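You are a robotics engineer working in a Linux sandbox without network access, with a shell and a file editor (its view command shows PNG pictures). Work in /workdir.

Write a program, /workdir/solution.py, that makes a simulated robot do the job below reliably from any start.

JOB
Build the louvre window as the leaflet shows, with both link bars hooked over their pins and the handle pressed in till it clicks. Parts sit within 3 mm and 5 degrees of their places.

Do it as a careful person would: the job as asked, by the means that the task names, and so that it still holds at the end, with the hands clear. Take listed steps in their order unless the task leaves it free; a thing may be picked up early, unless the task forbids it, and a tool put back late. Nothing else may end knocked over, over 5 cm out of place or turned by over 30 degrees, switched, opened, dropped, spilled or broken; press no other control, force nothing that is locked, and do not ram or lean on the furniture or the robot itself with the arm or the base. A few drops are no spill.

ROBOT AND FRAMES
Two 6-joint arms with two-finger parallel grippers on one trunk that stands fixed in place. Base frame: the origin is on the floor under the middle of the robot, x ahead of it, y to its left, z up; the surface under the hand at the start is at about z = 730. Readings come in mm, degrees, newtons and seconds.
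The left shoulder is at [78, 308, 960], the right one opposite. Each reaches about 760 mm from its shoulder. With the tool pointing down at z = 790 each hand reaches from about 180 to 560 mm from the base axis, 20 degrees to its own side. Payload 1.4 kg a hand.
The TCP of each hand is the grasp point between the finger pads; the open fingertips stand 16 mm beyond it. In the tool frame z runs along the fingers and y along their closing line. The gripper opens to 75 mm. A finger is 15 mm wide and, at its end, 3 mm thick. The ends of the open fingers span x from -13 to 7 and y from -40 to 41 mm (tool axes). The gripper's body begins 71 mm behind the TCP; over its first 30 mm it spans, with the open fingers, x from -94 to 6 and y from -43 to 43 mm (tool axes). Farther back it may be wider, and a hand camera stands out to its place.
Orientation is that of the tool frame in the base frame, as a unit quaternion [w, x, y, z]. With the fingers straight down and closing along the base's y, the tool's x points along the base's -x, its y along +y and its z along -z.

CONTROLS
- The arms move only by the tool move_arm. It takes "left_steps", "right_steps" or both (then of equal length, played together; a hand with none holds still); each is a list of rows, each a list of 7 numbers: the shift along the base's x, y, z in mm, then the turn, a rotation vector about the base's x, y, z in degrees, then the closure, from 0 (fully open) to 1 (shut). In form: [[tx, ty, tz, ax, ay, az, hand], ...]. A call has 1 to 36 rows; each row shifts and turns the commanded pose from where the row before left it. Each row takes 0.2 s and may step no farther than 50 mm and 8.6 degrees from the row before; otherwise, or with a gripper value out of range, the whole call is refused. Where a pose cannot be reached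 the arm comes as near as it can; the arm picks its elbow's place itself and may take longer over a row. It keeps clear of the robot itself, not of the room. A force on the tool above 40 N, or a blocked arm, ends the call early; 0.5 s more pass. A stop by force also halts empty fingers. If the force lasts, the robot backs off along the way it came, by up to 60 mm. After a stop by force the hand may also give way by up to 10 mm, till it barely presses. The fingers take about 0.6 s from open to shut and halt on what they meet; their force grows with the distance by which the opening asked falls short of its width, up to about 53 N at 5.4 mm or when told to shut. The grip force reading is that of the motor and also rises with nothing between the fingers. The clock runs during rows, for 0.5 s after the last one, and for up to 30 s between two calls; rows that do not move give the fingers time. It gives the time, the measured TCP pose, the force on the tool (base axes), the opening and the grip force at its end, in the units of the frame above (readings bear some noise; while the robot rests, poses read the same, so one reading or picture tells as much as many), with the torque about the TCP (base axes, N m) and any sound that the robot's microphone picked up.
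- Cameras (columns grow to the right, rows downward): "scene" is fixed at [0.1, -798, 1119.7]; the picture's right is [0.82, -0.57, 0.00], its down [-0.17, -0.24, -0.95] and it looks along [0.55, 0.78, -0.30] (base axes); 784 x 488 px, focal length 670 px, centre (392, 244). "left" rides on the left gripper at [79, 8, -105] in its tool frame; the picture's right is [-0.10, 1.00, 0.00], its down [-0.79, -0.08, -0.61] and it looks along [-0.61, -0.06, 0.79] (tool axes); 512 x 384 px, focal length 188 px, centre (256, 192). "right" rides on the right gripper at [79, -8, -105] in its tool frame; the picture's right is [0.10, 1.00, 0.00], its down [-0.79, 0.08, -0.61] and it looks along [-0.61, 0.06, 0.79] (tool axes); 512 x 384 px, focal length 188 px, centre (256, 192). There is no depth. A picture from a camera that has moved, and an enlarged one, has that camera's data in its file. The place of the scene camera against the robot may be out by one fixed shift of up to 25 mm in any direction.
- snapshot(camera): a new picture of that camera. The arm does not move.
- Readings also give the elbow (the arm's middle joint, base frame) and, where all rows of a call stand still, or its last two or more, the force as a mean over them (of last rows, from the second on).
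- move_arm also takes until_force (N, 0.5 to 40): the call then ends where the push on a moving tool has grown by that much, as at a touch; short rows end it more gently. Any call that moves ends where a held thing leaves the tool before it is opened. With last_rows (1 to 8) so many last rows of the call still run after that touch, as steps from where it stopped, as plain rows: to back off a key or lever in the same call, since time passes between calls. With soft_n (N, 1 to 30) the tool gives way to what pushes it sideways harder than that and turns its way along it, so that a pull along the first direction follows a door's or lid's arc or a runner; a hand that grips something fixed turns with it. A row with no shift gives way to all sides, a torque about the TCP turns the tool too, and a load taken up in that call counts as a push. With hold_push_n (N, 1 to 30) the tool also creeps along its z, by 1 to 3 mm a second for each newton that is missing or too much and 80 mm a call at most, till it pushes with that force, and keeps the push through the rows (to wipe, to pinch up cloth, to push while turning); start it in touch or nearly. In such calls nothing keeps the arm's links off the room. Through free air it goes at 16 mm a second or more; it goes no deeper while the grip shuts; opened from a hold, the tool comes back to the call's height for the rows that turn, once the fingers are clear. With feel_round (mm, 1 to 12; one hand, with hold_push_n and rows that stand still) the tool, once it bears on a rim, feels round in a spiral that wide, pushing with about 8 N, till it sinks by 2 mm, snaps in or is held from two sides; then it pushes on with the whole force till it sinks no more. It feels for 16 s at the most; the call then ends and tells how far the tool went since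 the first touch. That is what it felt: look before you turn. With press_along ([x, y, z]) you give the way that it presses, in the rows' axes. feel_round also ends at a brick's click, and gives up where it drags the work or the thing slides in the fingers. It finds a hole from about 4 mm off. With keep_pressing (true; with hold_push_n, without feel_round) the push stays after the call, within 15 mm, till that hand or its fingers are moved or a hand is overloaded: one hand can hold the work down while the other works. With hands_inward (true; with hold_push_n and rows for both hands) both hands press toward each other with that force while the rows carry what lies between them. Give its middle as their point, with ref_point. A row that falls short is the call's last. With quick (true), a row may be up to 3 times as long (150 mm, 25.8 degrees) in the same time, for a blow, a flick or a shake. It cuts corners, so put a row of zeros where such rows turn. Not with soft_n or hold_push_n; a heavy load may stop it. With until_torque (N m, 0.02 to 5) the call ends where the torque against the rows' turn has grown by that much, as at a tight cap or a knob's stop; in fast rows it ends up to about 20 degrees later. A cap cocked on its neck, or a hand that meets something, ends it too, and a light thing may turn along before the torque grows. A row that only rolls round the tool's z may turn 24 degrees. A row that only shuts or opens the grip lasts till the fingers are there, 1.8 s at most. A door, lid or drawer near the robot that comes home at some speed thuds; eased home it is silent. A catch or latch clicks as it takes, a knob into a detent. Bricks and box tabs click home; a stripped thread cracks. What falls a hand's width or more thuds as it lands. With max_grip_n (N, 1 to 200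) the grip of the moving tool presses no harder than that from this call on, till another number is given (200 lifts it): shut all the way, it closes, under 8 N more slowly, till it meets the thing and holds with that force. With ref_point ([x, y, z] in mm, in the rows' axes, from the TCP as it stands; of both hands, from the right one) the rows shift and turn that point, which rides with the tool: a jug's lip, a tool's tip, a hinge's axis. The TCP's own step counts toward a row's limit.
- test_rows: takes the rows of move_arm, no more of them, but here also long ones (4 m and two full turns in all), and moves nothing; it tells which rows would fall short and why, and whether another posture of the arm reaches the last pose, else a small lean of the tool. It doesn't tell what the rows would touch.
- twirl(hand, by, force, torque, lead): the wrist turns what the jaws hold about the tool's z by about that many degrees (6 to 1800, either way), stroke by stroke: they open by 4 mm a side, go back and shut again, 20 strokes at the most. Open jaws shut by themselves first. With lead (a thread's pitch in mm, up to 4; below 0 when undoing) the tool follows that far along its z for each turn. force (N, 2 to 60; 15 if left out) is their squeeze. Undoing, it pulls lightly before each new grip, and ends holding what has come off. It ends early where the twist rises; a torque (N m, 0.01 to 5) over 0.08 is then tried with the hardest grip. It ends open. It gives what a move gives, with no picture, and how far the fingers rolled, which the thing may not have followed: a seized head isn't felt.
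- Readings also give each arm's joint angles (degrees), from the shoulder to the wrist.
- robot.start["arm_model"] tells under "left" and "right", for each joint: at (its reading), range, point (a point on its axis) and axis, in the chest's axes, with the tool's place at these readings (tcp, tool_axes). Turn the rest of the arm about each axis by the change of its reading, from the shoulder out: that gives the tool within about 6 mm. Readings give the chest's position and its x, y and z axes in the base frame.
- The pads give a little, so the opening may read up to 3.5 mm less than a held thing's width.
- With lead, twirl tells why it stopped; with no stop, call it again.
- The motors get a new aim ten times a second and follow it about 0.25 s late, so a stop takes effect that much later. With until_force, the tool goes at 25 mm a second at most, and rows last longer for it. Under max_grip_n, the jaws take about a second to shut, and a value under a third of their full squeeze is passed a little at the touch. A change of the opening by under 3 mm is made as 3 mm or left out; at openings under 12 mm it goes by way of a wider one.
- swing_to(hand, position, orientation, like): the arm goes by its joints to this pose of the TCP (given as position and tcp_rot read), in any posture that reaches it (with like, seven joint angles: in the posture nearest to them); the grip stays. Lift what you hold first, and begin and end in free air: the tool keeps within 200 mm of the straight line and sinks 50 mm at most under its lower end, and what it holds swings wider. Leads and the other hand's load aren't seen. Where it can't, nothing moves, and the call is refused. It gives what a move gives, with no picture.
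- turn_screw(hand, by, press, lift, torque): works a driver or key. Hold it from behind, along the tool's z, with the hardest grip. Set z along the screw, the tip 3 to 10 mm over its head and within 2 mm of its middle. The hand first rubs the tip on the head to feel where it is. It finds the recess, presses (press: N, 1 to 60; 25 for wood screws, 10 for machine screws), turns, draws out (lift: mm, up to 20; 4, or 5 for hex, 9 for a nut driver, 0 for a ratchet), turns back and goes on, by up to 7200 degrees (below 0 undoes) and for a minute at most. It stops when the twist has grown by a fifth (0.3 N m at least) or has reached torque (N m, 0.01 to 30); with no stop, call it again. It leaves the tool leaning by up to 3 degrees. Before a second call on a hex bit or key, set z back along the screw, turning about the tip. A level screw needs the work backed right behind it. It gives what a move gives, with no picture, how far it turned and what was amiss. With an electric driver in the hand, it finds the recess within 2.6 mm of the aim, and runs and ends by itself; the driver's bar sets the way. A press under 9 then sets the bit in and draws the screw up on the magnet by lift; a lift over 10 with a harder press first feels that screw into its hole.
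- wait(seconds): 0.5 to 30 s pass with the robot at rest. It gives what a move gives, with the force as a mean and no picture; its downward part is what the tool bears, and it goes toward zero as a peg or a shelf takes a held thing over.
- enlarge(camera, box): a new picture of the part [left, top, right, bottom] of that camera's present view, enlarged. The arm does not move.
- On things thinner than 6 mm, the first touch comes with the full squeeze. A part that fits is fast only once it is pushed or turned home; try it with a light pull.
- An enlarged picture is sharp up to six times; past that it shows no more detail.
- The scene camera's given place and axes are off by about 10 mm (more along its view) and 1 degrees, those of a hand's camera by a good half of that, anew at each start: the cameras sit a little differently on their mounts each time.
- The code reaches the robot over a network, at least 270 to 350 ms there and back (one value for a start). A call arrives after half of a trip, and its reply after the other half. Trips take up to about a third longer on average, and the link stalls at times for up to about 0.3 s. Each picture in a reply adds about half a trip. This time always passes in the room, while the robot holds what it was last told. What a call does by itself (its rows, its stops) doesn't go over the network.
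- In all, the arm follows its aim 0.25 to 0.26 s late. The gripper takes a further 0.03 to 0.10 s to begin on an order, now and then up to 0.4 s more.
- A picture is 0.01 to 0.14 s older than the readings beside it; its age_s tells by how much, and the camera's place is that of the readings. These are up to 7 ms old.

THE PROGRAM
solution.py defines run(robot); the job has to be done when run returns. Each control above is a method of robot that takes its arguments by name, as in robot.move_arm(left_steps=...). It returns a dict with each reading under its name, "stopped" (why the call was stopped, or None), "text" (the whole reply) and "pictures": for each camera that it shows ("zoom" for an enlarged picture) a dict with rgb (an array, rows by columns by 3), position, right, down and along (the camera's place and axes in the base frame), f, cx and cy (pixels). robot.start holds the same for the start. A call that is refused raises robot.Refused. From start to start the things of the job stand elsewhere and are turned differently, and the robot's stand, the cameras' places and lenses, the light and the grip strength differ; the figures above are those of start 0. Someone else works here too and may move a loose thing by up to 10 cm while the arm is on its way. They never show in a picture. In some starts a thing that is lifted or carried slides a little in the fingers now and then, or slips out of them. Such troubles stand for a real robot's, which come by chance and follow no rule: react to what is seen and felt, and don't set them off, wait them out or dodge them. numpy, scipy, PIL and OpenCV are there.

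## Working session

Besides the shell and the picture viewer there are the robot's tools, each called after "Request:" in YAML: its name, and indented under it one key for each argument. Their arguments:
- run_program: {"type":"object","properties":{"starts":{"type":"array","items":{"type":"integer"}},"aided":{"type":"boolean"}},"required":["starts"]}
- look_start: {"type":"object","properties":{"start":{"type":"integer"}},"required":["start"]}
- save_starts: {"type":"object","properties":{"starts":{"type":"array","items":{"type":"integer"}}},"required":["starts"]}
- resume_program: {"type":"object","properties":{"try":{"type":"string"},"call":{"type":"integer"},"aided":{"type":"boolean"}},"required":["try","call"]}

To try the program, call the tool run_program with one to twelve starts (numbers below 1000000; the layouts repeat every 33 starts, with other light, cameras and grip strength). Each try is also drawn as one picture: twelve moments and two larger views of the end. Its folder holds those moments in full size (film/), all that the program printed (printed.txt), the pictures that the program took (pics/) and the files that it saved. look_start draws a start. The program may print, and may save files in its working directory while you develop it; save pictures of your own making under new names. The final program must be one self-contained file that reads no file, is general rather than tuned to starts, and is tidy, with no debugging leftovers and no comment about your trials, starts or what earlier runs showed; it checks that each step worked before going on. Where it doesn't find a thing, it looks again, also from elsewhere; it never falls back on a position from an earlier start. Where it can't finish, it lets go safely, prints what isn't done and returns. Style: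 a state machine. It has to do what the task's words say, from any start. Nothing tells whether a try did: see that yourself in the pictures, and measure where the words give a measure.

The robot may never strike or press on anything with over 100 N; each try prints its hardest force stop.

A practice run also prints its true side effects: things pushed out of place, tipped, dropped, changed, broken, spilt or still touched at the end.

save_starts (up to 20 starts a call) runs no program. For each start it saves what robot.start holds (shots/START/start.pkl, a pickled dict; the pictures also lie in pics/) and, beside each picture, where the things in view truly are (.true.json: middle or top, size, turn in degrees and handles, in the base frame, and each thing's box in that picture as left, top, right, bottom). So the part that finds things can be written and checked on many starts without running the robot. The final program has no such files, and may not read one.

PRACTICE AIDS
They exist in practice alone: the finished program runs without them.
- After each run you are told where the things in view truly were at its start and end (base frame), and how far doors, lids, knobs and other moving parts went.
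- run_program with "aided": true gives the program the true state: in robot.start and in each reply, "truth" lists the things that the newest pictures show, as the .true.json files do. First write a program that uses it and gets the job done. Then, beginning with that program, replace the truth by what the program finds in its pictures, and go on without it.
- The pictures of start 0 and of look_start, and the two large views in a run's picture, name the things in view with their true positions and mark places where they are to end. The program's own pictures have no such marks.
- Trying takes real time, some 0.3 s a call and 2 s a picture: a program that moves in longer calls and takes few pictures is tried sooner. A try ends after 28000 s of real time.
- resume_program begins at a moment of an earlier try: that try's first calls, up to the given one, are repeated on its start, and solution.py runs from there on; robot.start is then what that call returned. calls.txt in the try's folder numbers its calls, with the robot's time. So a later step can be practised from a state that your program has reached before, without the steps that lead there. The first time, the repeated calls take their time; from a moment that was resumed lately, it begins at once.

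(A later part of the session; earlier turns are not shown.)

```bash
cd /workdir; cat src/a_geometry.py src/b_models.py
```

```text
"""Builds the louvre window: six clips, three slats, two link bars and the handle, in the leaflet's order.

The hand cameras find the frame, and every sight of it also calibrates the arms. Each part is found by fitting
its model to the pictures, picked up, passed from hand to hand where reach or grip call for it, lined up by
eye and pressed home. Lengths are in mm, angles in degrees; a pose is a 4 x 4 matrix in the base frame.
"""
import collections
import contextlib
import copy
import functools
import itertools
import re

import cv2
import numpy as np
from scipy.sparse.csgraph import dijkstra
from scipy.spatial import ConvexHull
from scipy.spatial.distance import cdist
from scipy.spatial.transform import Rotation
from scipy.special import expit

TABLE = 730.0
UP = np.array([0.0, 0.0, 1.0])


class Setback(Exception):
    """A step did not work; the state machine decides how to go on."""


class Stopped(Setback):
    """An arm did not get through its rows."""


# ---------------------------------------------------------------- geometry

def norm(v):
    return np.linalg.norm(v, axis=-1)


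def unit(v):
    v = np.asarray(v, float)
    return v / (norm(v)[..., None] + 1e-12)


def pose(R=np.eye(3), p=(0, 0, 0)):
    T = np.zeros(np.broadcast_shapes(np.shape(R)[:-2], np.shape(p)[:-1]) + (4, 4))
    T[..., :3, :3], T[..., :3, 3], T[..., 3, 3] = R, p, 1
    return T


def shift(x, y, z):
    return pose(p=np.stack(np.broadcast_arrays(x, y, z), -1))


def turn(axis, degrees):
    """Turns about "x", "y" or "z", as poses."""
    k, a = "xyz".index(axis), np.radians(degrees)
    i, j = (k + 1) % 3, (k + 2) % 3
    T = np.zeros(np.shape(a) + (4, 4))
    T[..., k, k] = T[..., 3, 3] = 1
    T[..., i, i] = T[..., j, j] = np.cos(a)
    T[..., j, i], T[..., i, j] = np.sin(a), -np.sin(a)
    return T


def inv(T):
    R = np.swapaxes(T[..., :3, :3], -1, -2)
    return pose(R, -(R @ T[..., :3, 3:])[..., 0])


def put(T, points):
    """Points given in the axes of a pose (or of several), in the outer axes."""
    points = np.asarray(points, float)
    origin = T[..., :3, 3] if points.ndim == 1 else T[..., None, :3, 3]
    return points @ np.swapaxes(T[..., :3, :3], -1, -2) + origin


def nudge(T, step, about=None):
    """The pose shifted by step[:3] and turned by the rotation vector step[3:]."""
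    step = np.asarray(step, float)
    about = T[..., :3, 3] if about is None else about
    R = Rotation.from_rotvec(step[..., 3:].reshape(-1, 3), degrees=True).as_matrix().reshape(step.shape[:-1] + (3, 3))
    return pose(R @ T[..., :3, :3], about + (R @ (T[..., :3, 3] - about)[..., None])[..., 0] + step[..., :3])


def gap(A, B):
    """The step that nudges B onto A."""
    R = A[..., :3, :3] @ np.swapaxes(B[..., :3, :3], -1, -2)
    spin = Rotation.from_matrix(R.reshape(-1, 3, 3)).as_rotvec(degrees=True).reshape(R.shape[:-1])
    return np.concatenate([A[..., :3, 3] - B[..., :3, 3], spin], -1)


def heading(z, x, p=(0, 0, 0)):
    """Poses with this z axis whose x axis is as near to x as it can be."""
    z = unit(z)
    y = unit(np.cross(z, x))
    return pose(np.stack(np.broadcast_arrays(np.cross(y, z), y, z), -1), p)


def grid(*axes):
    """All combinations of the given values, as one array for each."""
    return [a.ravel().astype(float) for a in np.meshgrid(*axes, indexing="ij")]


def block(x, y, z):
    return np.stack(grid(x, y, z), -1)


def rod(axis, centre, rings, sides=24):
    """Corners of a round body along "x" or "z"; rings are (place on the axis, radius)."""
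    a = np.arange(sides) * 2 * np.pi / sides
    corners = np.vstack([np.c_[centre[0] + r * np.cos(a), centre[1] + r * np.sin(a), np.full(sides, h)]
                         for h, r in rings])
    return corners[:, [2, 0, 1]] if axis == "x" else corners


def beads(a, b, radius, spacing=None):
    """Balls (x, y, z, radius) in a row from a to b."""
    count = int(np.ceil(norm(np.subtract(b, a)) / (spacing or radius))) + 1
    return np.c_[np.linspace(a, b, count), np.full(count, radius)]


def carry(T, balls):
    centres = put(T, balls[..., :3])
    return np.concatenate([centres, np.broadcast_to(balls[..., 3:], centres.shape[:-1] + (1,))], -1)


def spiral(count):
    """Directions spread evenly over the sphere."""
    z, a = np.linspace(-1, 1, 2 * count + 1)[1::2], np.arange(count) * np.pi * (3 - np.sqrt(5))
    return np.c_[np.sqrt(1 - z ** 2) * np.cos(a), np.sqrt(1 - z ** 2) * np.sin(a), z]


DIRECTIONS = spiral(240)


class Shape:
    """A body made of convex solids, with points along its edges and along lines drawn on its faces.

    Boxes and balls stand for it where clearances are reckoned; its spots show its colour from any side.
    """

    def __init__(self, solids, spacing, lines=(), boxes=None, balls=None, colour=None, spots=None):
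        self.solids, self.balls = [np.asarray(corners, float) for corners in solids], balls
        self.colour, self.spots = colour, spots
        self.boxes = np.array([[np.min(c, 0), np.max(c, 0)] for c in boxes or self.solids])
        self.corners = block(*np.c_[self.boxes[:, 0].min(0), self.boxes[:, 1].max(0)])
        self.centre = self.corners.mean(0)
        self.radius = norm(np.vstack(self.solids) - self.centre).max()
        self.planes, rows = [], []
        for k, corners in enumerate(self.solids):
            hull = ConvexHull(corners)
            faces = hull.equations
            self.planes.append(faces[np.unique(faces.round(5), axis=0, return_index=True)[1]])
            for i, (triangle, neighbours) in enumerate(zip(hull.simplices, hull.neighbors)):
                for corner, j in enumerate(neighbours):
                    cosine = faces[i, :3] @ faces[j, :3]
                    if j > i and cosine < 0.99999:
                        a, b = corners[np.delete(triangle, corner)]
                        rows += self.along(a, b, spacing, faces[i, :3], faces[j, :3], cosine > 0.9, k)
        for line, normal in lines:
            for a, b in zip(line[:-1], line[1:]):
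                rows += self.along(np.array(a, float), np.array(b, float), spacing / 2, normal, normal, False, -1)
        rows = np.array(rows)
        points, one, two = rows[:, :3], rows[:, 6:9], rows[:, 9:12]
        buried = self.holds(points + 0.05 * unit(one + two))
        for a, b in ((one, two), (two, one)):
            beside = points + 0.2 * unit(b - a * np.sum(a * b, 1, keepdims=True))
            buried |= self.holds(beside - 0.004 * a) & ~self.holds(beside + 0.004 * a) & (rows[:, 13] >= 0)
        rows = rows[~buried]
        self.points, self.tangents, self.normals = rows[:, :3], rows[:, 3:6], rows[:, 6:12].reshape(-1, 2, 3)
        self.round, self.solid, self.length = rows[:, 12] > 0, rows[:, 13].astype(int), rows[:, 14]
        self.weight = np.ones(len(rows))

    @staticmethod
    def along(a, b, spacing, one, two, is_round, solid):
        length = norm(b - a)
        n = max(1, round(length / spacing))
        return [[*(a + (b - a) * (i + 0.5) / n), *unit(b - a), *one, *two, is_round, solid, length / n]
                for i in range(n)]

    def holds(self, points):
        return np.any([(points @ E[:, :3].T + E[:, 3] < 0).all(1) for E in self.planes], 0)

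    def hides(self, eye, points):
        """Which of the points the body hides from the eye."""
        hidden, rays = np.zeros(len(points), bool), points - eye
        end = 1 - 0.3 / norm(rays)
        for E in self.planes:
            slope = rays @ E[:, :3].T
            t = -(E[:, :3] @ eye + E[:, 3] + 0.02) / np.where(np.abs(slope) < 1e-9, 1e-9, slope)
            hidden |= np.where(slope < 0, t, 0).max(1, initial=0) < np.minimum(np.where(slope < 0, 9, t).min(1), end)
        return hidden

    def seen(self, eye):
        """The edge points that the eye sees, and which of them lie on a rim."""
        facing = np.einsum("nj,nkj->nk", eye - self.points, self.normals) > 0
        rim = facing[:, 0] != facing[:, 1]
        index = np.flatnonzero(np.where(self.round, rim, facing.any(1)))
        index = index[~self.hides(eye, self.points[index])]
        return index, rim[index]

    def aspects(self):
        """For each direction: points spread over the edges seen from there, the way across each, and if it is outermost."""
        rows = []
        for direction in DIRECTIONS:
            eye = self.centre + direction * max(250, 2 * self.radius)
            index, _ = self.seen(eye)
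            points, rays = self.points[index], unit(self.points[index] - eye)
            across = np.cross(self.tangents[index], rays)
            length = self.length[index] * norm(across)
            across = unit(across) * np.where(np.sum(across * self.normals[index].sum(1), 1) < 0, -1, 1)[:, None]
            outer = ~self.hides(eye, points + 2 * across + 0.5 * self.radius * rays)
            way = np.cumsum(length * np.where(outer, 1, 0.4))
            rows.append(np.c_[points, across, outer][np.searchsorted(way, np.linspace(0, way[-1], 145)[1::2])])
        return np.array(rows, np.float32)


class Thing:
    """A shape at a pose. A part notes how well it was seen, its failed picks, and its place in the frame once seated."""

    def __init__(self, shape, T):
        self.shape, self.T, self.merit, self.failures, self.seat = shape, T, 0.0, 0, None

    @property
    def centre(self):
        return put(self.T, self.shape.centre)

    @property
    def balls(self):
        return carry(self.T, self.shape.balls)

    @property
    def corners(self):
        return put(self.T, self.shape.corners)

    def distance(self, points):
        """How far the points lie outside the thing's boxes."""
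        local, least = np.moveaxis(put(inv(self.T), points), -1, 0).astype(np.float32, order="C"), np.inf
        for low, high in self.shape.boxes.astype(np.float32):
            x, y, z = (np.maximum(a - along, along - b) for a, along, b in zip(low, local, high))
            outside = np.sqrt(np.maximum(x, 0) ** 2 + np.maximum(y, 0) ** 2 + np.maximum(z, 0) ** 2)
            least = np.minimum(least, outside + np.minimum(np.maximum(np.maximum(x, y), z), 0))
        return least

    def clearance(self, balls, most=30.0):
        """The least distance to each set of balls, up to a bound."""
        flat, corners = balls.reshape(-1, 4), self.corners
        near = np.flatnonzero(flat[:, 2] - flat[:, 3] < corners[:, 2].max() + most)
        for k in (1, 0):
            near = near[np.abs(flat[near, k] - corners[:, k].mean()) < np.ptp(corners[:, k]) / 2 + flat[near, 3] + most]
        room = np.full(balls.shape[:-2], most, float)
        np.minimum.at(room.reshape(-1), near // balls.shape[-2], self.distance(flat[near, :3]) - flat[near, 3])
        return room


# ---------------------------------------------------------------- the parts, each in its own axes

JAMB, SOCKET_X, SOCKET_PITCH, FRAME_TOP = 107.0, 119.0, 88.0, 45.0
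BUSH, BUSH_TOP = (139.0, -44.0), 62.0
PIN_Z, NOTCH_TOP, BAR_X, HANDLE_Z, BOSS = 76.0, 17.0, 115.3, 45.7, (92.0, 0.0)


def loop(x, y, z):
    return [(x[0], y[0], z), (x[1], y[0], z), (x[1], y[1], z), (x[0], y[1], z), (x[0], y[0], z)], UP


def frame_shape():
    """Origin on the table under its middle, +x toward the jamb with the bush."""
    high = (0, FRAME_TOP)
    solids = [block((s * 128, s * 150), (-153, 153), high) for s in (-1, 1)]
    solids += [block((-128, 128), (s * 135, s * 153), high) for s in (-1, 1)]
    solids += [block((s * 110, s * 128), (-135, 135), high) for s in (-1, 1)]
    solids += [rod("z", BUSH, [(FRAME_TOP, 9.5), (BUSH_TOP, 9.5)])]
    lines = [loop((x - 4, x + 4), (y - 8, y + 8), FRAME_TOP)
             for x in (-SOCKET_X, SOCKET_X) for y in (-SOCKET_PITCH, 0, SOCKET_PITCH)]
    lines += [([(s * 128, -135, FRAME_TOP), (s * 128, 135, FRAME_TOP)], UP) for s in (-1, 1)]
    hole = rod("z", BUSH, [(BUSH_TOP, 5)], 12)
    shape = Shape(solids, 8, lines + [(np.vstack([hole, hole[:1]]), UP)])
    shape.weight[(shape.solid < 0) & (np.abs(np.abs(shape.points[:, 0]) - SOCKET_X) < 5)] = 3
    return shape


def frame_marks():
    """Pairs of spots at the height of the frame's top, the first lighter than the second, with their weights."""
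    rows = [(x, y + side, x, y, 4) for x in (-SOCKET_X, SOCKET_X) for y in (-SOCKET_PITCH, 0, SOCKET_PITCH)
            for side in (-22, 22)]
    for s, t in itertools.product((-1, 1), np.linspace(-1, 1, 8)):
        rows += [(s * 143, t * 140, s * 157, t * 140, 1), (s * 117, t * 115, s * 103, t * 115, 1),
                 (t * 140, s * 146, t * 140, s * 160, 1), (t * 95, s * 142, t * 95, s * 128, 1)]
    rows = np.array(rows, float)
    return np.c_[np.vstack([rows[:, :2], rows[:, 2:4]]), np.full(2 * len(rows), FRAME_TOP)], rows[:, 4]


def clip_shape():
    """Origin at the foot, z up the channel, +x toward the tongue and the pin."""
    solids = [block((-16.5, 2.5), (s * 3, s * 6), (3.5, 84)) for s in (-1, 1)]
    solids += [np.vstack([block((-16.5, 2.5), (s * 3, s * 6), [84]), block((-16.5, 2.5), (s * 5.5, s * 6), [90])])
               for s in (-1, 1)]
    solids += [block((-0.5, 2.5), (-3, 3), (3.5, 90)), block((-16.5, 2.5), (-6, 6), (0, 3.5)),
               block((2.5, 16), (-8, 8), (40, 50)),
               np.vstack([block((8, 16), (-8, 8), (18, 40)), block((10, 14), (-6, 6), [14])]),
               *(rod("x", (0, PIN_Z), [(a, r), (b, r)], 16) for a, b, r in ((2.5, 5, 5), (5, 11.5, 3), (11.5, 14, 5)))]
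    boxes = [block((-16.5, 2.5), (-6, 6), (0, 90)), block((2.5, 16), (-8, 8), (14, 50)),
             block((2.5, 14), (-5, 5), (71, 81))]
    balls = [beads((x, 0, 5), (x, 0, 85), 6.3) for x in (-11, -3)] + [beads((9, 0, 20), (9, 0, 43), 8.5), (9, 0, 76, 6)]
    spots = np.vstack([block((-12, -2), [0], np.linspace(5, 85, 8)), block([12], [0], (22, 33, 45))])
    return Shape(solids, 3, boxes=boxes, balls=np.vstack(balls), colour="dark", spots=spots)


def slat_shape():
    """Origin in the middle of the lower edge, x along it."""
    x, z = grid(np.linspace(-101, 101, 25), np.linspace(4, 96, 12))
    return Shape([block((-105.5, 105.5), (-2.5, 2.5), (0, 100))], 6, balls=np.c_[x, 0 * x, z, 0 * x + 4],
                 colour="green", spots=block(np.linspace(-100, 100, 9), [0], (30, 65, 99)))


def bar_shape():
    """Origin in the middle of the notched edge, x along it."""
    stops = np.array([-111.2, -SOCKET_PITCH, 0, SOCKET_PITCH, 111.2])
    teeth = [np.vstack([block((a + 3.2, b - 3.2), (-2, 2), (4.5, NOTCH_TOP)), block((a + 6, b - 6), (-1, 1), [0])])
             for a, b in zip(stops[:-1], stops[1:])]
    balls = np.vstack([beads((-105, 0, z), (105, 0, z), 3.5, 7) for z in (3.5, 12, 20.5)])
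    return Shape([block((-108, 108), (-2, 2), (NOTCH_TOP, 24)), *teeth], 4, boxes=[block((-108, 108), (-2, 2), (0, 24))],
                 balls=balls, colour="gleaming", spots=block(np.linspace(-105, 105, 22), [0], [24]))


def handle_shape():
    """Origin at the end of the shank, z toward the grip."""
    solids = [rod("z", (0, 0), rings) for rings in ([(0, 4), (35, 4)], [(35, 4.5), (41, 8), (70, 8.8), (79, 6)])]
    balls = np.vstack([beads((0, 0, 4), (0, 0, 36), 4.2), beads((0, 0, 44), (0, 0, 71), 9)])
    return Shape(solids, 3, balls=balls, colour="dark", spots=block((-3, 3), (-3, 3), (43, 53, 63, 74)))


def tray_shape():
    """Origin on the table, x toward the boss that holds the handle."""
    spots = list(itertools.product((-90, -30, 30), (-32, 32)))
    pockets = [block((x - 11.5, x + 11.5), (y - 14, y + 14), (6, 18)) for x, y in spots]
    return Shape([block((-108, 115), (-50, 50), (0, 6)), *pockets, rod("z", BOSS, [(6, 12), (22, 12)])], 5,
                 [loop((x - 6.5, x + 6.5), (y - 9.5, y + 9.5), 18) for x, y in spots],
                 colour="orange", spots=block(np.linspace(-100, 107, 8), (-43, 0, 43), [6]))


def leaflet_shape():
    """A board that leans back; origin in the middle of its foot, x away from the reader."""
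    x, y = grid(np.linspace(8, 124, 5), np.linspace(-196, 196, 8))
    steps = [block((z / 2, 195), (-210, 210), (z, z + 14)) for z in range(0, 255, 14)]
    return Shape([np.vstack([block((0, 2), (-210, 210), [0]), block((132, 134), (-210, 210), [265])])], 10,
                 boxes=steps, colour="pale", spots=np.c_[x, y, 2 * x])


CLIP, SLAT, BAR, HANDLE, TRAY = clip_shape(), slat_shape(), bar_shape(), handle_shape(), tray_shape()
FRAME, LEAFLET = frame_shape(), leaflet_shape()
RACKS = {BAR: Shape([block((x - 10, x + 10), (-20, 20), (0, 14)) for x in (-45, 45)], 20),
         SLAT: Shape([block((x - 14, x + 14), (-28, 28), (0, 40)) for x in (-65, 65)], 20)}
FRAME_MARKS, FRAME_WEIGHTS = frame_marks()
```

```bash
cd /workdir; cat src/c_arm.py
```

```text
# ---------------------------------------------------------------- the arms

UPPER_ARM, FOREARM, WRIST, ELBOW_BEND = 264.0, 252.24, 73.9, 13.76
WRIST_TO_TCP = np.array([44.0, 0.0, 166.3])
JOINT_LOW = np.array([-148, -88, 2, -88, 2, -118.0])
JOINT_HIGH = np.array([173, 118, 175, 88, 178, 118.0])
STIFFNESS = np.array([80, 80, 80, 10, 10, 10.0])
FULL_OPENING, SHUT = 75.0, 1.5
PLATFORM_CORNER = np.array([169.0, 425.0, 861.0])
FINGER_Z = (-50, -42, -32, -26, -13, -6, 16)
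FINGER_BACK = (-100, -80, -55, -48, -33, -27, -7)
FINGER_THICKNESS = (24, 20, 15, 12, 8.5, 7, 3)
LINK_BALLS = (beads((0, 0, 60), (0, 0, UPPER_ARM), 42),
              beads((0, 0, 0), (0, 0, FOREARM - 40), 46),
              np.vstack([beads((0, 0, 0), (0, 0, WRIST), 38), beads((-25, 0, WRIST), (-70, 0, WRIST), 37)]))
PALM_BALLS = np.vstack([beads((-44, 0, -100), (-44, 0, -170), 32), beads((0, 0, -125), (70, 0, -125), 8)]
                       + [beads((-84, y, -68), (-10, y, -68), 20) for y in (-24, 0, 24)] + [(88, y, -122, 19) for y in (-8, 8)])


def finger_balls():
    """Balls that fill the finger on the tool's +y side, with its pad at y = 0."""
    rows, z = [], 14.3
    while z > FINGER_Z[0]:
        r = np.interp(z, FINGER_Z, FINGER_THICKNESS) / 2
        rows.append(beads((6.5 - r, r, z), (np.interp(z, FINGER_Z, FINGER_BACK) + 1.3 * r, r, z), r + 0.3, 2 * r))
        z -= 1.9 * r
    rib = beads((3, 0, -8), (3, 0, -64), 4.5, 8)
    rib[:, 1] = np.interp(rib[:, 2], FINGER_Z, FINGER_THICKNESS) - 3
    return np.vstack([*rows, rib, beads((-4, 12, -58), (-88, 12, -58), 13, 21)])


def fingertips(opening):
    """The ends of both fingers, in the tool's axes."""
    tip = np.vstack([block((-4.5, 5.5), (0, 2.5), [15.1]), block((-17, 6.5), (0, 4.8), [0])]) + [0, opening / 2, 0]
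    shape = Shape([tip, tip * [1, -1, 1]], 1)
    shape.weight[shape.points[:, 2] < 1] = 0
    return shape


FINGER_BALLS = finger_balls()


def hand_balls(opening):
    """The gripper and its camera as balls in the tool's axes, for one opening or several."""
    finger = FINGER_BALLS + np.multiply.outer(opening, [[0, 0.5, 0, 0]])
    palm = np.broadcast_to(PALM_BALLS, np.shape(opening) + PALM_BALLS.shape)
    return np.concatenate([finger, finger * [1, -1, 1, 1], palm], -2)


def camera_pose(picture):
    axes = np.array([picture["right"], picture["down"], picture["along"]]).T
    return pose(Rotation.from_matrix(axes).as_matrix(), picture["position"])


class Arm:
    """One arm: its kinematics, the errors of its readings, and what it holds.

    Plans are made in true joint angles; the motors' readings differ from those by an offset and a sag.
    The errors are: six joint offsets, the sag of two wrist joints, five for the base and six for the camera.
    """

    def __init__(self, side, start):
        self.side, self.sign = side, 1 if side == "right" else -1
        self.drawn_base = shift(60, -300 * self.sign, start["chest position"][2])
        self.errors = np.zeros(19)
        self.held, self.closure, self.trail = None, 0.0, collections.deque(maxlen=16)
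        self.read(start)
        self.aim = self.motors.copy()
        self.lens = start["pictures"][side]
        self.drawn_mount = inv(self.fk(self.motors, self.drawn_base)) @ camera_pose(self.lens)

    def base(self, errors=None):
        return nudge(self.drawn_base, (self.errors if errors is None else errors)[..., 8:13] @ np.eye(5, 6))

    def links(self, q, base=None):
        """Poses of the upper arm, forearm, wrist and tool."""
        q = np.moveaxis(q, -1, 0)
        base = self.base() if base is None else base
        upper = base @ turn("z", self.sign * q[0]) @ shift(20, 0, 0) @ turn("y", q[1])
        fore = upper @ shift(0, 0, UPPER_ARM) @ turn("y", q[2] - ELBOW_BEND)
        wrist = fore @ shift(0, 0, FOREARM) @ turn("y", q[3] + ELBOW_BEND)
        roll = turn("x", self.sign * (q[4] - 90)) @ turn("z", self.sign * q[5])
        return upper, fore, wrist, wrist @ shift(0, 0, WRIST) @ roll @ shift(*WRIST_TO_TCP)

    def fk(self, q, base=None):
        return self.links(q, base)[3]

    def ik(self, T, margin=2.0):
        """Joint angles for tool poses; NaN where the arm can't get there with this many degrees to spare."""
        T = inv(self.base()) @ T
        wrist = put(T, -WRIST_TO_TCP)
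        azimuth = np.degrees(np.arctan2(wrist[..., 1], wrist[..., 0]))
        M = turn("z", -azimuth) @ T
        pitch = np.arctan2(M[..., 0, 2], M[..., 2, 2]) % (2 * np.pi)
        out = norm(wrist[..., :2]) - 20 - WRIST * np.sin(pitch)
        up = wrist[..., 2] - WRIST * np.cos(pitch)
        cosine = (out ** 2 + up ** 2 - UPPER_ARM ** 2 - FOREARM ** 2) / (2 * UPPER_ARM * FOREARM)
        bend = np.arccos(np.clip(cosine, -1, 1))
        lift = np.arctan2(out, up) - np.arctan2(FOREARM * np.sin(bend), UPPER_ARM + FOREARM * np.cos(bend))
        q = np.degrees(np.stack([self.sign * np.radians(azimuth), lift, bend, pitch - lift - bend,
                                 self.sign * np.arcsin(np.clip(-M[..., 1, 2], -1, 1)),
                                 self.sign * np.arctan2(M[..., 1, 0], M[..., 1, 1])], -1))
        q += [0, 0, ELBOW_BEND, -ELBOW_BEND, 90, 0]
        return np.where((self.room(q) > margin)[..., None], q, np.nan)

    def room(self, q):
        """Degrees left to the nearest joint limit, or to a nearly straight elbow."""
        motors = q - self.errors[:6]
        limits = np.minimum(motors - JOINT_LOW, JOINT_HIGH - motors).min(-1)
        return np.minimum(limits, (motors[..., 2] - ELBOW_BEND - 14) / 2)

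    def gravity(self, q):
        """Rough torques (N m) of the arm's weight on its joints."""
        a, b, c = (np.radians(q[..., 1:k].sum(-1) - bend) for k, bend in ((2, 0), (3, ELBOW_BEND), (4, 0)))
        side = np.radians(q[..., 4] - 90)
        wrist = np.sin(c) * (0.96 + 0.48 * np.cos(side))
        elbow = wrist + 5.1 * np.sin(b)
        return np.stack([0 * a, elbow + 8.2 * np.sin(a), elbow, wrist, -0.48 * np.sin(side) * np.cos(c), 0 * a], -1)

    def deflection(self, q, errors=None):
        """True joint angles less the motors' readings."""
        errors = self.errors if errors is None else errors
        return errors[..., :6] + errors[..., 6:8] @ np.eye(6)[3:5] * self.gravity(q)

    def friction(self, q):
        """Degrees by which each joint trails its command."""
        return [0.12, 0.25, 0.2, 0.28, 0.33, 0.2] + np.abs(self.gravity(q)) * [0, 0.06, 0.035, 0, 0, 0]

    def yielding(self, q, force, point):
        """Degrees by which the commands have to lead the joints for a force (N) at a point that rides with the tool."""
        tool = self.fk(q)[..., None, :, :]
        moved = self.fk(q[..., None, :] + 0.01 * np.eye(6)) @ inv(tool) @ pose(p=point)[..., None, :, :]
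        levers = np.degrees(moved[..., :3, 3] - point[..., None, :]) / 10
        return np.degrees(levers @ force / STIFFNESS)

    def mount(self, errors=None):
        return self.drawn_mount @ nudge(np.eye(4), (self.errors if errors is None else errors)[..., 13:])

    def camera(self, motors, errors=None):
        return self.fk(motors + self.deflection(motors, errors), self.base(errors)) @ self.mount(errors)

    @property
    def q(self):
        return self.motors + self.deflection(self.motors)

    @property
    def tool(self):
        return self.fk(self.q)

    def read(self, reply):
        """Takes over the readings; the finer pose reading sharpens the joint angles."""
        q = np.delete(reply[self.side + "_joint angles"], 2)
        axes = Rotation.from_quat(np.roll(reply[self.side + "_tcp_rot"], -1)).as_matrix()
        T, trust = self.fk(q, self.drawn_base), np.array([1, 1, 1, 1.6, 1.6, 1.6]) / 0.1
        J = gap(self.fk(q + 0.01 * np.eye(6), self.drawn_base), T).T * trust[:, None] / 0.01
        miss = gap(pose(axes, reply[self.side + "_position"]), T) * trust
        self.motors = q + np.linalg.solve(J.T @ J + np.eye(6) / 0.04 ** 2, J.T @ miss)
        self.opening = reply[self.side + "_width"]
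        self.force = np.array(reply.get(self.side + "_mean force", reply[self.side + "_contact_force"]))
        if self.held:
            self.held.T = self.tool @ self.grip

    def balls(self, q, opening):
        """Upper arm, forearm, wrist and hand as balls, in this order."""
        return np.concatenate([carry(T, balls) for T, balls in
                               zip(self.links(q), [*LINK_BALLS, hand_balls(opening)])], -2)

    def own_room(self, q, balls):
        """The least distance from the wrist, the hand and its load to the arm's own base, upper arm and forearm.

        The robot also keeps the hand off its platform, going by the motors' readings.
        """
        upper, fore = (T[..., None, :3, 3] for T in self.links(q)[:2])
        palm = put(self.fk(q - self.deflection(q), self.drawn_base), PALM_BALLS[:, :3])
        room = ((np.abs(palm) - PLATFORM_CORNER).max(-1) - PALM_BALLS[:, 3]).min(-1)
        balls = balls[..., len(LINK_BALLS[0]) + len(LINK_BALLS[1]):, :]
        for a, b in ((self.base()[:3, 3] - 100 * UP, upper), (upper, fore)):
            share = np.clip(np.sum((balls[..., :3] - a) * unit(b - a), -1) / norm(b - a), 0, 1)
            room = np.minimum(room, (norm(balls[..., :3] - a - share[..., None] * (b - a)) - balls[..., 3]).min(-1) - 51)
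        return room
```

```bash
cd /workdir; cat src/d_vision.py
```

```text
# ---------------------------------------------------------------- fitting models to pictures

CAMERA_DOUBT = np.array([1.0, 1.0, 1.0, 0.2, 0.2, 0.2])


def sample(image, pixels):
    flat = pixels.astype(np.float32).reshape(len(pixels), -1, 2)
    values = cv2.remap(image, flat[..., 0], flat[..., 1], cv2.INTER_LINEAR, borderMode=cv2.BORDER_REPLICATE)
    return values.reshape(pixels.shape[:-1] + image.shape[2:])


class View:
    """A hand camera's picture, with the camera's pose and the depth at which the robot blocks each pixel."""

    def __init__(self, picture, arm, balls):
        self.arm, self.motors, self.rgb = arm, arm.motors, picture["rgb"]
        self.f, self.c = picture["f"], np.array([picture["cx"], picture["cy"]]) - 0.5
        self.T, self.masks = arm.camera(self.motors), {}
        self.blocked = np.full(self.rgb.shape[:2], 9999, np.uint16)
        centres, radii = put(inv(self.T), balls[:, :3]), balls[:, 3] * 1.05 + 1
        ahead = (centres[:, 2] > 5) & (norm(centres) > 1.3 * radii)
        centres, radii = centres[ahead], radii[ahead]
        widths = radii / np.sqrt(1 - (radii / norm(centres)) ** 2)
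        rims = put(heading(centres, [1, 0, 0]), rod("z", (0, 0), [(0, 1)], 12)) * widths[:, None, None]
        rims += centres[:, None]
        corners = np.clip(rims[..., :2] / np.maximum(rims[..., 2:], 2) * self.f + self.c, -9000, 9000)
        depths = norm(centres) - radii
        for k in np.argsort(-depths):
            cv2.fillConvexPoly(self.blocked, corners[k].round().astype(np.int32), int(depths[k]))

    @property
    def eye(self):
        return self.T[:3, 3]

    @property
    def image(self):
        return self.rgb.astype(np.float32)

    def pixels(self, points):
        local = (points - self.eye) @ self.T[:3, :3]
        return local[..., :2] / np.maximum(local[..., 2:], 1) * self.f + self.c

    def probe(self, image, poses, points):
        """The image's values at the points of a thing, for each of its poses; NaN outside the picture."""
        lens = np.array([[self.f, 0, self.c[0], 0], [0, self.f, self.c[1], 0], [0, 0, 1, 0]]) @ inv(self.T)
        points, values = np.swapaxes(points, -1, -2).astype(np.float32), []
        for k in range(0, len(poses), 2000):
            M = (lens @ poses[k:k + 2000]).astype(np.float32)
            x, y, z = np.swapaxes(M[..., :3] @ (points[k:k + 2000] if points.ndim == 3 else points) + M[..., 3:], 0, 1)
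            z = np.maximum(z, 1)
            values.append(cv2.remap(image, x / z, y / z, cv2.INTER_LINEAR, borderValue=(np.nan,) * 4))
        return np.concatenate(values) if values else np.zeros((0, points.shape[-1]))

    def likeness(self, colour):
        """How well each pixel fits a colour, from 0 to 1; the wood in the picture sets the scale."""
        if colour not in self.masks:
            self.masks[colour] = self.mask(colour)
        return self.masks[colour]

    def mask(self, colour):
        red, green, blue = np.moveaxis(cv2.GaussianBlur(self.image, (0, 0), 0.8) + 1, -1, 0)
        wood = (red - blue > 0.2 * green) & (green > 50)
        wood |= wood.sum() < 500
        warmth, light = (red - blue) / max(np.percentile((red - blue)[wood], 45), 25), green / np.median(green[wood])
        if colour == "dark":
            return expit((0.5 + 2 * np.maximum(0.45 - light, 0) - np.abs(warmth)) / 0.06) * expit((1.2 - light) / 0.08)
        if colour == "pale":
            return expit((0.6 - warmth / light) / 0.1) * expit((red / np.median(red[wood]) - 0.85) / 0.06)
        if colour == "orange":
            return expit((warmth / light - 1.35) / 0.12)
        if colour == "green":
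            return expit((1.08 - red / green) / 0.03) * expit((0.97 - blue / green) / 0.02)
        size = 2 * int(6 * self.f / (self.eye[2] - TABLE)) + 3
        return expit((cv2.morphologyEx(blue, cv2.MORPH_TOPHAT, np.ones((size, size))) - 22) / 6) * expit((0.8 - warmth) / 0.1)

    def without(self, things):
        """The same view with what these things cover left out."""
        view = copy.copy(self)
        view.blocked = self.blocked.copy()
        for thing in things:
            for corners in thing.shape.solids:
                corners = put(thing.T, corners)
                depth = (corners - self.eye) @ self.T[:3, 2] - 20
                cuts = [a + (b - a) * u / (u - v) for a, u in zip(corners[depth > 0], depth[depth > 0])
                        for b, v in zip(corners[depth <= 0], depth[depth <= 0])]
                if depth.max() > 0:
                    pixels = self.pixels(np.vstack([corners[depth > 0], *cuts])).round().astype(np.int32)
                    cv2.fillConvexPoly(view.blocked, cv2.convexHull(pixels), 0)
        return view

    def unblocked(self, image):
        """The image with NaN where the robot is in the way."""
        image = image.astype(np.float32)
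        image[self.blocked < 9999] = np.nan
        return image

    def rays(self, pixels):
        return unit(np.concatenate([(pixels - self.c) / self.f, np.ones(pixels.shape[:-1] + (1,))], -1)
                    @ self.T[:3, :3].T)

    def shows(self, points, pixels=None):
        """Which points lie in the picture and are not behind the robot."""
        pixels = self.pixels(points) if pixels is None else pixels
        inside = ((pixels > 2) & (pixels < np.array(self.blocked.shape[::-1]) - 3)).all(-1)
        inside &= (points - self.eye) @ self.T[:3, 2] > 20
        index = np.where(inside[..., None], pixels, 0).round().astype(int)
        return inside & (self.blocked[index[..., 1], index[..., 0]] > norm(points - self.eye))


class Outline:
    """The edge points of a thing that a view should show, and where it does show edges near them."""

    def __init__(self, view, thing, others=()):
        shape, T = thing.shape, thing.T
        index, rim = shape.seen(put(inv(T), view.eye))
        points = put(T, shape.points[index])
        keep = view.shows(points)
        for other in others:
            if other is not thing and keep.any():
                offset, rays = other.centre - view.eye, unit(points - view.eye)
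                near = keep & (offset @ offset - (rays @ offset) ** 2 < other.shape.radius ** 2)
                keep[near] = ~other.shape.hides(put(inv(other.T), view.eye), put(inv(other.T), points[near]))
        self.view, self.thing, self.index, self.rim = view, thing, index[keep], rim[keep]
        self.weight = shape.weight[self.index]
        self.project()

    def project(self):
        view, shape, T = self.view, self.thing.shape, self.thing.T
        self.points = put(T, shape.points[self.index])
        self.pixels = view.pixels(self.points)
        along = view.pixels(self.points + shape.tangents[self.index] @ T[:3, :3].T) - self.pixels
        outward = view.pixels(self.points + unit(shape.normals[self.index].sum(1)) @ T[:3, :3].T) - self.pixels
        self.normals = unit(along)[:, ::-1] * [-1, 1]
        self.normals *= np.where(np.sum(outward * self.normals, 1) < 0, -1, 1)[:, None]
        self.scale = view.f / np.maximum((self.points - view.eye) @ view.T[:3, 2], 20)
        self.length = norm(along) * shape.length[self.index]

    def search(self, image, reach):
        """Finds the best edge within reach (mm) across each point: its offset in pixels and its strength."""
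        self.reach = reach = max(1.5, reach * np.median(self.scale))
        step = max(0.5, reach / 16)
        offsets = np.arange(-np.ceil(reach / step) - 2, np.ceil(reach / step) + 3) * step
        along = self.normals[:, ::-1] * [-1, 1] * np.clip(self.length, 1, 9)[:, None] / 3
        across = self.pixels[:, None] + offsets[:, None] * self.normals[:, None]
        profile = sum(sample(image, across + k * along[:, None]) for k in (-1, 0, 1)) / 3
        slope = norm(profile[:, 2:] - profile[:, :-2]) * (4.6 / np.sqrt(profile.mean((1, 2)) + 4))[:, None]
        slope[:, 1:-1] = slope[:, 1:-1] / 2 + (slope[:, 2:] + slope[:, :-2]) / 4
        a, b, c = slope[:, :-2], slope[:, 1:-1], slope[:, 2:]
        merit = ((b >= a) & (b > c) & (b > 2.5)) * np.minimum(b, 25) ** 0.7 * np.exp(-(offsets[2:-2] / reach) ** 2)
        best = np.arange(len(merit)), merit.argmax(1)
        a, b, c = a[best], b[best], c[best]
        self.offset = offsets[2:-2][best[1]] + step / 2 * np.clip((a - c) / np.minimum(a - 2 * b + c, -1e-6), -1, 1)
        self.strength = np.where(merit[best] > 0, np.minimum(b / 12, 1), 0)

    def equations(self):
        """Normal equations for a nudge of the thing about the base's origin."""
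        view = self.view
        local = (self.points - view.eye) @ view.T[:3, :3]
        pull = np.c_[self.normals, -np.sum(self.normals * local[:, :2], 1) / local[:, 2]] @ view.T[:3, :3].T
        J = np.c_[pull, np.radians(np.cross(self.points, pull))] * self.scale[:, None]
        share = self.weight * np.minimum(self.length / self.scale / 10, 1) / (0.4 ** 2 + (0.25 * self.scale) ** 2)
        weight = share * self.strength / (1 + (self.offset / (0.4 * self.reach)) ** 2) ** 2
        return J.T @ (J * weight[:, None]), J.T @ (weight * self.offset)

    def rater(self, width):
        """A function that rates poses near the thing's by the contrast across these edges, width pixels a side."""
        view, shape = self.view, self.thing.shape
        image = view.unblocked(np.sqrt(cv2.GaussianBlur(view.image, (0, 0), 0.6 * width) + 4))
        across = np.c_[self.normals, 0 * self.scale] @ view.T[:3, :3].T @ self.thing.T[:3, :3]
        across *= width / self.scale[:, None]
        points = np.vstack([shape.points[self.index] + across, shape.points[self.index] - across])
        weights = self.weight * self.length / np.maximum(self.scale, 3) * np.where(self.rim, 1, 0.6)

        def rate(poses):
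            one, two = np.split(view.probe(image, poses, points), 2, axis=1)
            contrast = np.nan_to_num(np.einsum("pnc,pnc->pn", one - two, one - two))
            return contrast / (contrast + 2.0) @ weights

        return rate

    def support(self):
        """The length of outline (mm) that has an edge right on it, and the whole length."""
        length = self.weight * self.length / self.scale * np.where(self.rim, 1, 0.5)
        on = np.exp(-self.offset ** 2 / (0.8 ** 2 + (0.5 * self.scale) ** 2)) * np.minimum(2 * self.strength, 1)
        return np.array([length @ on, length.sum()])


def about_origin(point):
    """Maps a nudge about a point to the same nudge about the base's origin."""
    A = np.eye(6)
    A[:3, 3:] = np.radians(np.cross(point, np.eye(3))).T
    return A


class Belief:
    """Where a view or thing is thought to be, and how surely: doubts are along the axes given (or the base's).

    With an anchor, the belief rides along with that view, as a held part does with its hand's camera.
    """

    def __init__(self, item, doubt, axes=np.eye(3), anchor=None):
        self.item, self.anchor = item, anchor
        self.pivot = item.shape.centre if isinstance(item, Thing) else np.zeros(3)
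        self.guess = (inv(anchor.T) if anchor else np.eye(4)) @ item.T @ shift(*self.pivot)
        axes = np.kron(np.eye(2), axes)
        self.weight = axes @ np.diag(1 / np.square(doubt)) @ axes.T

    @property
    def point(self):
        return put(self.item.T, self.pivot)

    def miss(self):
        return gap(self.item.T @ shift(*self.pivot), self.anchor.T @ self.guess if self.anchor else self.guess)


def adjust(views, things, beliefs, reaches, others=()):
    """Moves the views and things that have a belief till the things' edges lie on those in the pictures.

    Returns the outlines as they end. The others only hide things.
    """
    slot = {id(belief.item): slice(6 * k, 6 * k + 6) for k, belief in enumerate(beliefs)}
    images, outlines = {id(view): view.image for view in views}, []
    for k, reach in enumerate([*reaches, reaches[-1]]):
        if k % 2 == 0:
            outlines = [Outline(view, thing, [*things, *others]) for view in views for thing in things]
            outlines = [outline for outline in outlines if len(outline.index) > 3]
        for outline in outlines:
            outline.project()
            outline.search(images[id(outline.view)], reach)
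        if k == len(reaches) or not beliefs:
            break
        levers = {id(belief.item): about_origin(belief.point) for belief in beliefs}
        H, g = np.zeros((6 * len(beliefs),) * 2), np.zeros(6 * len(beliefs))
        for belief in beliefs:
            J = np.zeros((6, len(g)))
            J[:, slot[id(belief.item)]] = np.eye(6)
            if id(belief.anchor) in slot:
                J[:, slot[id(belief.anchor)]] = -about_origin(-belief.point) @ levers[id(belief.anchor)]
            H, g = H + J.T @ belief.weight @ J, g - J.T @ belief.weight @ belief.miss()
        for outline in outlines:
            J = np.zeros((6, len(g)))
            for item, sign in ((outline.thing, 1), (outline.view, -1)):
                if id(item) in slot:
                    J[:, slot[id(item)]] = sign * levers[id(item)]
            A, b = outline.equations()
            H, g = H + J.T @ A @ J, g + J.T @ b
        step = np.linalg.solve(H, g)
        for belief in beliefs:
            belief.item.T = nudge(belief.item.T, step[slot[id(belief.item)]], belief.point)
    return outlines


def support(outlines, thing=None):
    """The share of a thing's outline that the pictures bear out, and the length (mm) they bear out."""
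    on, whole = sum((o.support() for o in outlines if thing in (None, o.thing)), np.zeros(2))
    return on / max(whole, 20), on


def appraiser(views, shape, centre, width, by_colour=True):
    """A function that rates any poses of the shape by its colour and by the contrast over width mm across its edges."""
    images = []
    for view in views:
        blur = max(0.6 * width * view.f / norm(centre - view.eye), 0.6)
        colour = view.likeness(shape.colour) if by_colour else np.ones(view.blocked.shape)
        layers = np.dstack([np.sqrt(view.image[..., ::2] + 4), colour])
        images.append(view.unblocked(cv2.GaussianBlur(layers, (0, 0), blur)))
    points, across, outer = np.split(shape.aspects, [3, 6], axis=2)
    pairs = np.concatenate([points - width * across, points + width * across], 1)

    def rate(poses):
        total, seen = 0, 0
        for view, image in zip(views, images):
            aspect = ((put(inv(poses), view.eye) - shape.centre) @ DIRECTIONS.T).argmax(1)
            step = np.subtract(*np.split(view.probe(image, poses, pairs[aspect]), 2, axis=1))
            contrast = step[..., 0] ** 2 + step[..., 1] ** 2
            edges = contrast / (contrast + 1.0) + 0.5 * step[..., 2] * outer[aspect, :, 0]
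            colour = view.probe(image, poses, shape.spots)[..., 2]
            total = total + np.nan_to_num(edges).mean(1) + 1.5 * np.nan_to_num(colour - 1).mean(1)
            seen = seen + np.isfinite(edges).mean(1)
        return total / np.maximum(seen, 0.7 * min(len(views), 3)) - np.maximum(1 - seen, 0)

    return lambda poses: np.concatenate([rate(poses[k:k + 4000]) for k in range(0, len(poses), 4000)])


def tint(views, colour, poses, points):
    """For each pose, how well the points show the colour: the mean over the views, less where few views see them."""
    values = np.array([view.probe(view.unblocked(view.likeness(colour)), poses, points) for view in views])
    return (np.nansum(values, 0) / np.maximum(np.isfinite(values).sum(0), min(len(views), 2))).mean(1)


def hunt(score, views, shape, seeds, reach, doubt, random, rounds=20, width=40, keep=8):
    """Improves the seed poses by ever smaller random nudges; returns the poses and their scores, best first.

    A nudge moves the shape by about reach mm as the views see it, and by no more than the doubt: six sizes along
    and about the base's axes, or six nudges.
    """
    moved = put(nudge(seeds[:, None], np.eye(7, 6, -1), put(seeds, shape.centre)[:, None]), shape.corners)
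    H = np.linalg.inv(doubt.T @ doubt) if np.ndim(doubt) == 2 else np.diag(1 / np.square(doubt))
    for view in views:
        rays = moved - view.eye
        J = ((unit(rays[:, 1:]) - unit(rays[:, :1])) * norm(rays[:, :1])[..., None]).reshape(len(seeds), 6, -1)
        H = H + J @ np.swapaxes(J, 1, 2) / (8 * len(views) * reach ** 2)
    best, merits, spreads = seeds, score(seeds), np.swapaxes(np.linalg.cholesky(np.linalg.inv(H)), 1, 2)
    for k in range(rounds):
        steps = random.normal(size=(len(best), width, 6)) @ spreads * 0.2 ** (k / rounds)
        steps *= random.uniform(0.15, 1, (len(best), width, 1))
        trials = nudge(best[:, None], steps, put(best, shape.centre)[:, None])
        scores = score(trials.reshape(-1, 4, 4)).reshape(len(best), width)
        rows, picks = np.arange(len(best)), scores.argmax(1)
        best = np.where((scores[rows, picks] > merits)[:, None, None], trials[rows, picks], best)
        merits = np.maximum(merits, scores[rows, picks])
        order = np.argsort(-merits)[:max(keep, int(0.87 * len(best)))]
        best, merits, spreads = best[order], merits[order], spreads[order]
    return best, merits


def resting(shape, poses):
    """Rates poses by how likely it is that the shape has come to rest in them."""
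    balls = carry(poses, shape.balls[::len(shape.balls) // 40 + 1])
    height = (balls[..., 2] - balls[..., 3]).min(-1) - TABLE
    inward = np.maximum(200 - balls[..., 0].mean(-1), 0)
    return -(np.minimum(height + 2, 0) / 12) ** 2 - np.clip(height - 2, 0, 60) / 400 - (inward / 30) ** 2


def tumbled(views, shape, low, high, solids, random):
    """Poses in which a long, dark thing may lie in a part of the table, judged by colour alone."""
    spots = shift(*grid(*(np.arange(a, b, 7) for a, b in zip(low, high)), TABLE + np.arange(7, 72, 8)))
    merit = tint(views, shape.colour, spots, np.zeros((1, 3)))
    spots, merit = spots[merit > 0.6], merit[merit > 0.6]
    for thing in solids:
        merit[thing.distance(spots[:, :3, 3]) < 2] = 0
    spots = spots[np.argsort(-merit)[:np.count_nonzero(merit)]]
    cells = np.unique(spots[:, :2, 3] // 42, axis=0, return_inverse=True)[1].ravel()
    rank = np.cumsum(np.eye(cells.max(initial=0) + 1, dtype=int)[cells], 0)[np.arange(len(cells)), cells]
    spots = spots[rank <= 70][:1800]
    yaw, pitch = grid(np.arange(0, 180, 12), (-55, -32, -14, 0, 14, 32, 55))
    lines = (spots[:, None] @ np.vstack([turn("z", yaw) @ turn("y", 90 + pitch), [np.eye(4)]])).reshape(-1, 4, 4)
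    half, middle = np.ptp(shape.spots[:, 2]) / 2, np.median(shape.spots, 0)
    lines = lines[lines[:, 2, 3] - half * np.abs(lines[:, 2, 2]) > TABLE]
    merit = tint(views, shape.colour, lines, block([0], [0], np.linspace(-half, half, 7)))
    lines = random.permutation(lines[np.argsort(-merit)[:min(8000, np.sum(merit > 0.6))]])[:1400]
    flip, roll = grid((0, 180), np.arange(0, 360, 45))
    return (lines[:, None] @ turn("x", flip) @ turn("z", roll) @ shift(*-middle)).reshape(-1, 4, 4)


def strewn(shape, low, high, random, count=120000):
    """Poses in which a flat thing may stand, lie or lean in a part of the table."""
    leaning = random.random(count) < 0.4
    roll = np.where(leaning, random.uniform(0, 180, count), random.choice([0, 90, 90], count))
    poses = (shift(*random.uniform(low, high, (count, 2)).T, 0) @ turn("z", random.uniform(0, 360, count))
             @ turn("y", leaning * random.normal(0, 12, count)) @ turn("x", roll) @ shift(*-shape.centre))
    height = np.where(roll == 0, 6, random.choice([0, 0, 0, FRAME_TOP], count))
    return shift(0, 0, TABLE + height - put(poses, shape.corners)[..., 2].min(1)) @ poses


def search(views, shape, seeds, doubt, widths, limit, least, random, prior=lambda poses: 0, by_colour=True):
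    """Up to so many things of the shape, found from the seeds; what one covers is left out for the next."""
    found = []
    while len(found) < limit and len(seeds):
        rest, poses, centre = [view.without(found) for view in views], seeds, put(seeds, shape.centre).mean(0)
        for stage, width in enumerate(widths, 1):
            rate = appraiser(rest, shape, centre, width, by_colour)
            scores = rate(poses) + prior(poses)
            if stage == 1:
                seeds = seeds[np.argsort(-scores)[:6 * len(seeds) // 10 + 1]]
            poses = distinct(poses, scores, 48 // stage, 2 * width, shape.radius / 2)
            poses, scores = hunt(lambda poses: rate(poses) + prior(poses), views, shape, poses, 2.5 * width, doubt,
                                 random, 12, 30, 48 // (stage + 1))
        new, fill = [], np.c_[shape.spots, np.zeros(len(shape.spots))] if shape.balls is None else shape.balls
        for T, score in zip(poses, scores):
            if score > max(least, scores[0] - 0.25) and len(found + new) < limit and all(
                    thing.clearance(carry(T, fill)) > (15 if thing in new else -3) for thing in found + new):
                new.append(Thing(shape, T))
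                new[-1].score = score  #DEV
        for thing in new:
            seeds = seeds[thing.distance(put(seeds, shape.spots[::4])).min(1, initial=9) > min(shape.radius / 8 - 7, 8)]
        found += new
        if not new:
            break
    return found


def register(view, things, doubt, random, others=()):
    """Sets a view's pose by things whose places are known; returns their outlines."""
    outlines = [Outline(view, thing, [*things, *others]) for thing in things]
    outlines = [outline for outline in outlines if len(outline.index) > 10]
    if outlines:
        first, worlds = outlines[0].thing, nudge(np.eye(4), random.normal(size=(1500, 6)) * doubt, view.eye)
        for size, count in ((2.5, 24), (1.2, 6)):
            raters = [(outline.rater(max(size * np.median(outline.scale), 0.9)), outline.thing) for outline in outlines]

            def score(poses):
                slip = norm(gap(first.T @ inv(poses) @ view.T, view.T) / doubt)
                return sum(rate(poses @ inv(first.T) @ thing.T) for rate, thing in raters) / (1 + 0.012 * slip ** 2)

            seeds = (worlds @ first.T)[np.argsort(-score(worlds @ first.T))[:count]]
            worlds = hunt(score, [view], first.shape, seeds, 2 * size, 2 * doubt, random, 12, 24, 6)[0] @ inv(first.T)
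        view.T = inv(worlds[0]) @ view.T
    return adjust([view], things, [Belief(view, doubt)], (2, 2, 1.5, 1.5), others)


def refit(views, part, doubt, random, axes=np.eye(3), others=()):
    """Sets a part's pose, which is known but for the doubt (along the axes); returns its outlines."""
    shape, spread = part.shape, np.diag(doubt) @ np.kron(np.eye(2), axes.T)
    belief, start, trials = Belief(part, doubt, axes), part.T @ shift(*shape.centre), []

    def prior(poses):
        return -0.012 * norm(gap(poses @ shift(*shape.centre), start) @ np.linalg.inv(spread)) ** 2

    poses = nudge(part.T, random.normal(size=(2500, 6)) * random.uniform(0, 1.5, (2500, 1)) @ spread, part.centre)
    for width, count in ((1.6, 32), (0.8, 12)):
        rate = appraiser(views, shape, part.centre, width, by_colour=shape is not BAR)
        poses = distinct(poses, rate(poses) + prior(poses), count, 2 * width, shape.radius / 2)
        poses, scores = hunt(lambda poses: rate(poses) + prior(poses), views, shape, poses, 2.5 * width, spread, random,
                             12, 30, 2 * count // 3)
    for part.T in [*distinct(poses, scores, 4, 2, shape.radius / 2), part.T]:
        outlines = adjust(views, [part], [belief], (1.5, 1.5, 1, 1), others)
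        trials.append((support(outlines)[0] + 0.3 * rate(part.T[None])[0] + 0.8 * prior(part.T), part.T, outlines))
    _, part.T, outlines = max(trials, key=lambda trial: trial[0])
    return outlines


def distinct(poses, scores, count, apart, lever=100.0):
    """The best poses, each at least so far from the better ones; a turn counts as its way at this lever."""
    order = np.argsort(-scores)[:200 * count]
    poses = poses[order]
    marks = np.c_[poses[:, :3, 3], poses[:, :3, :3].reshape(-1, 9) * lever / np.sqrt(2)]
    free, chosen = np.ones(len(poses), bool), []
    while free.any() and len(chosen) < count:
        chosen.append(free.argmax())
        free &= norm(marks - marks[chosen[-1]]) > apart
    return poses[chosen]
```

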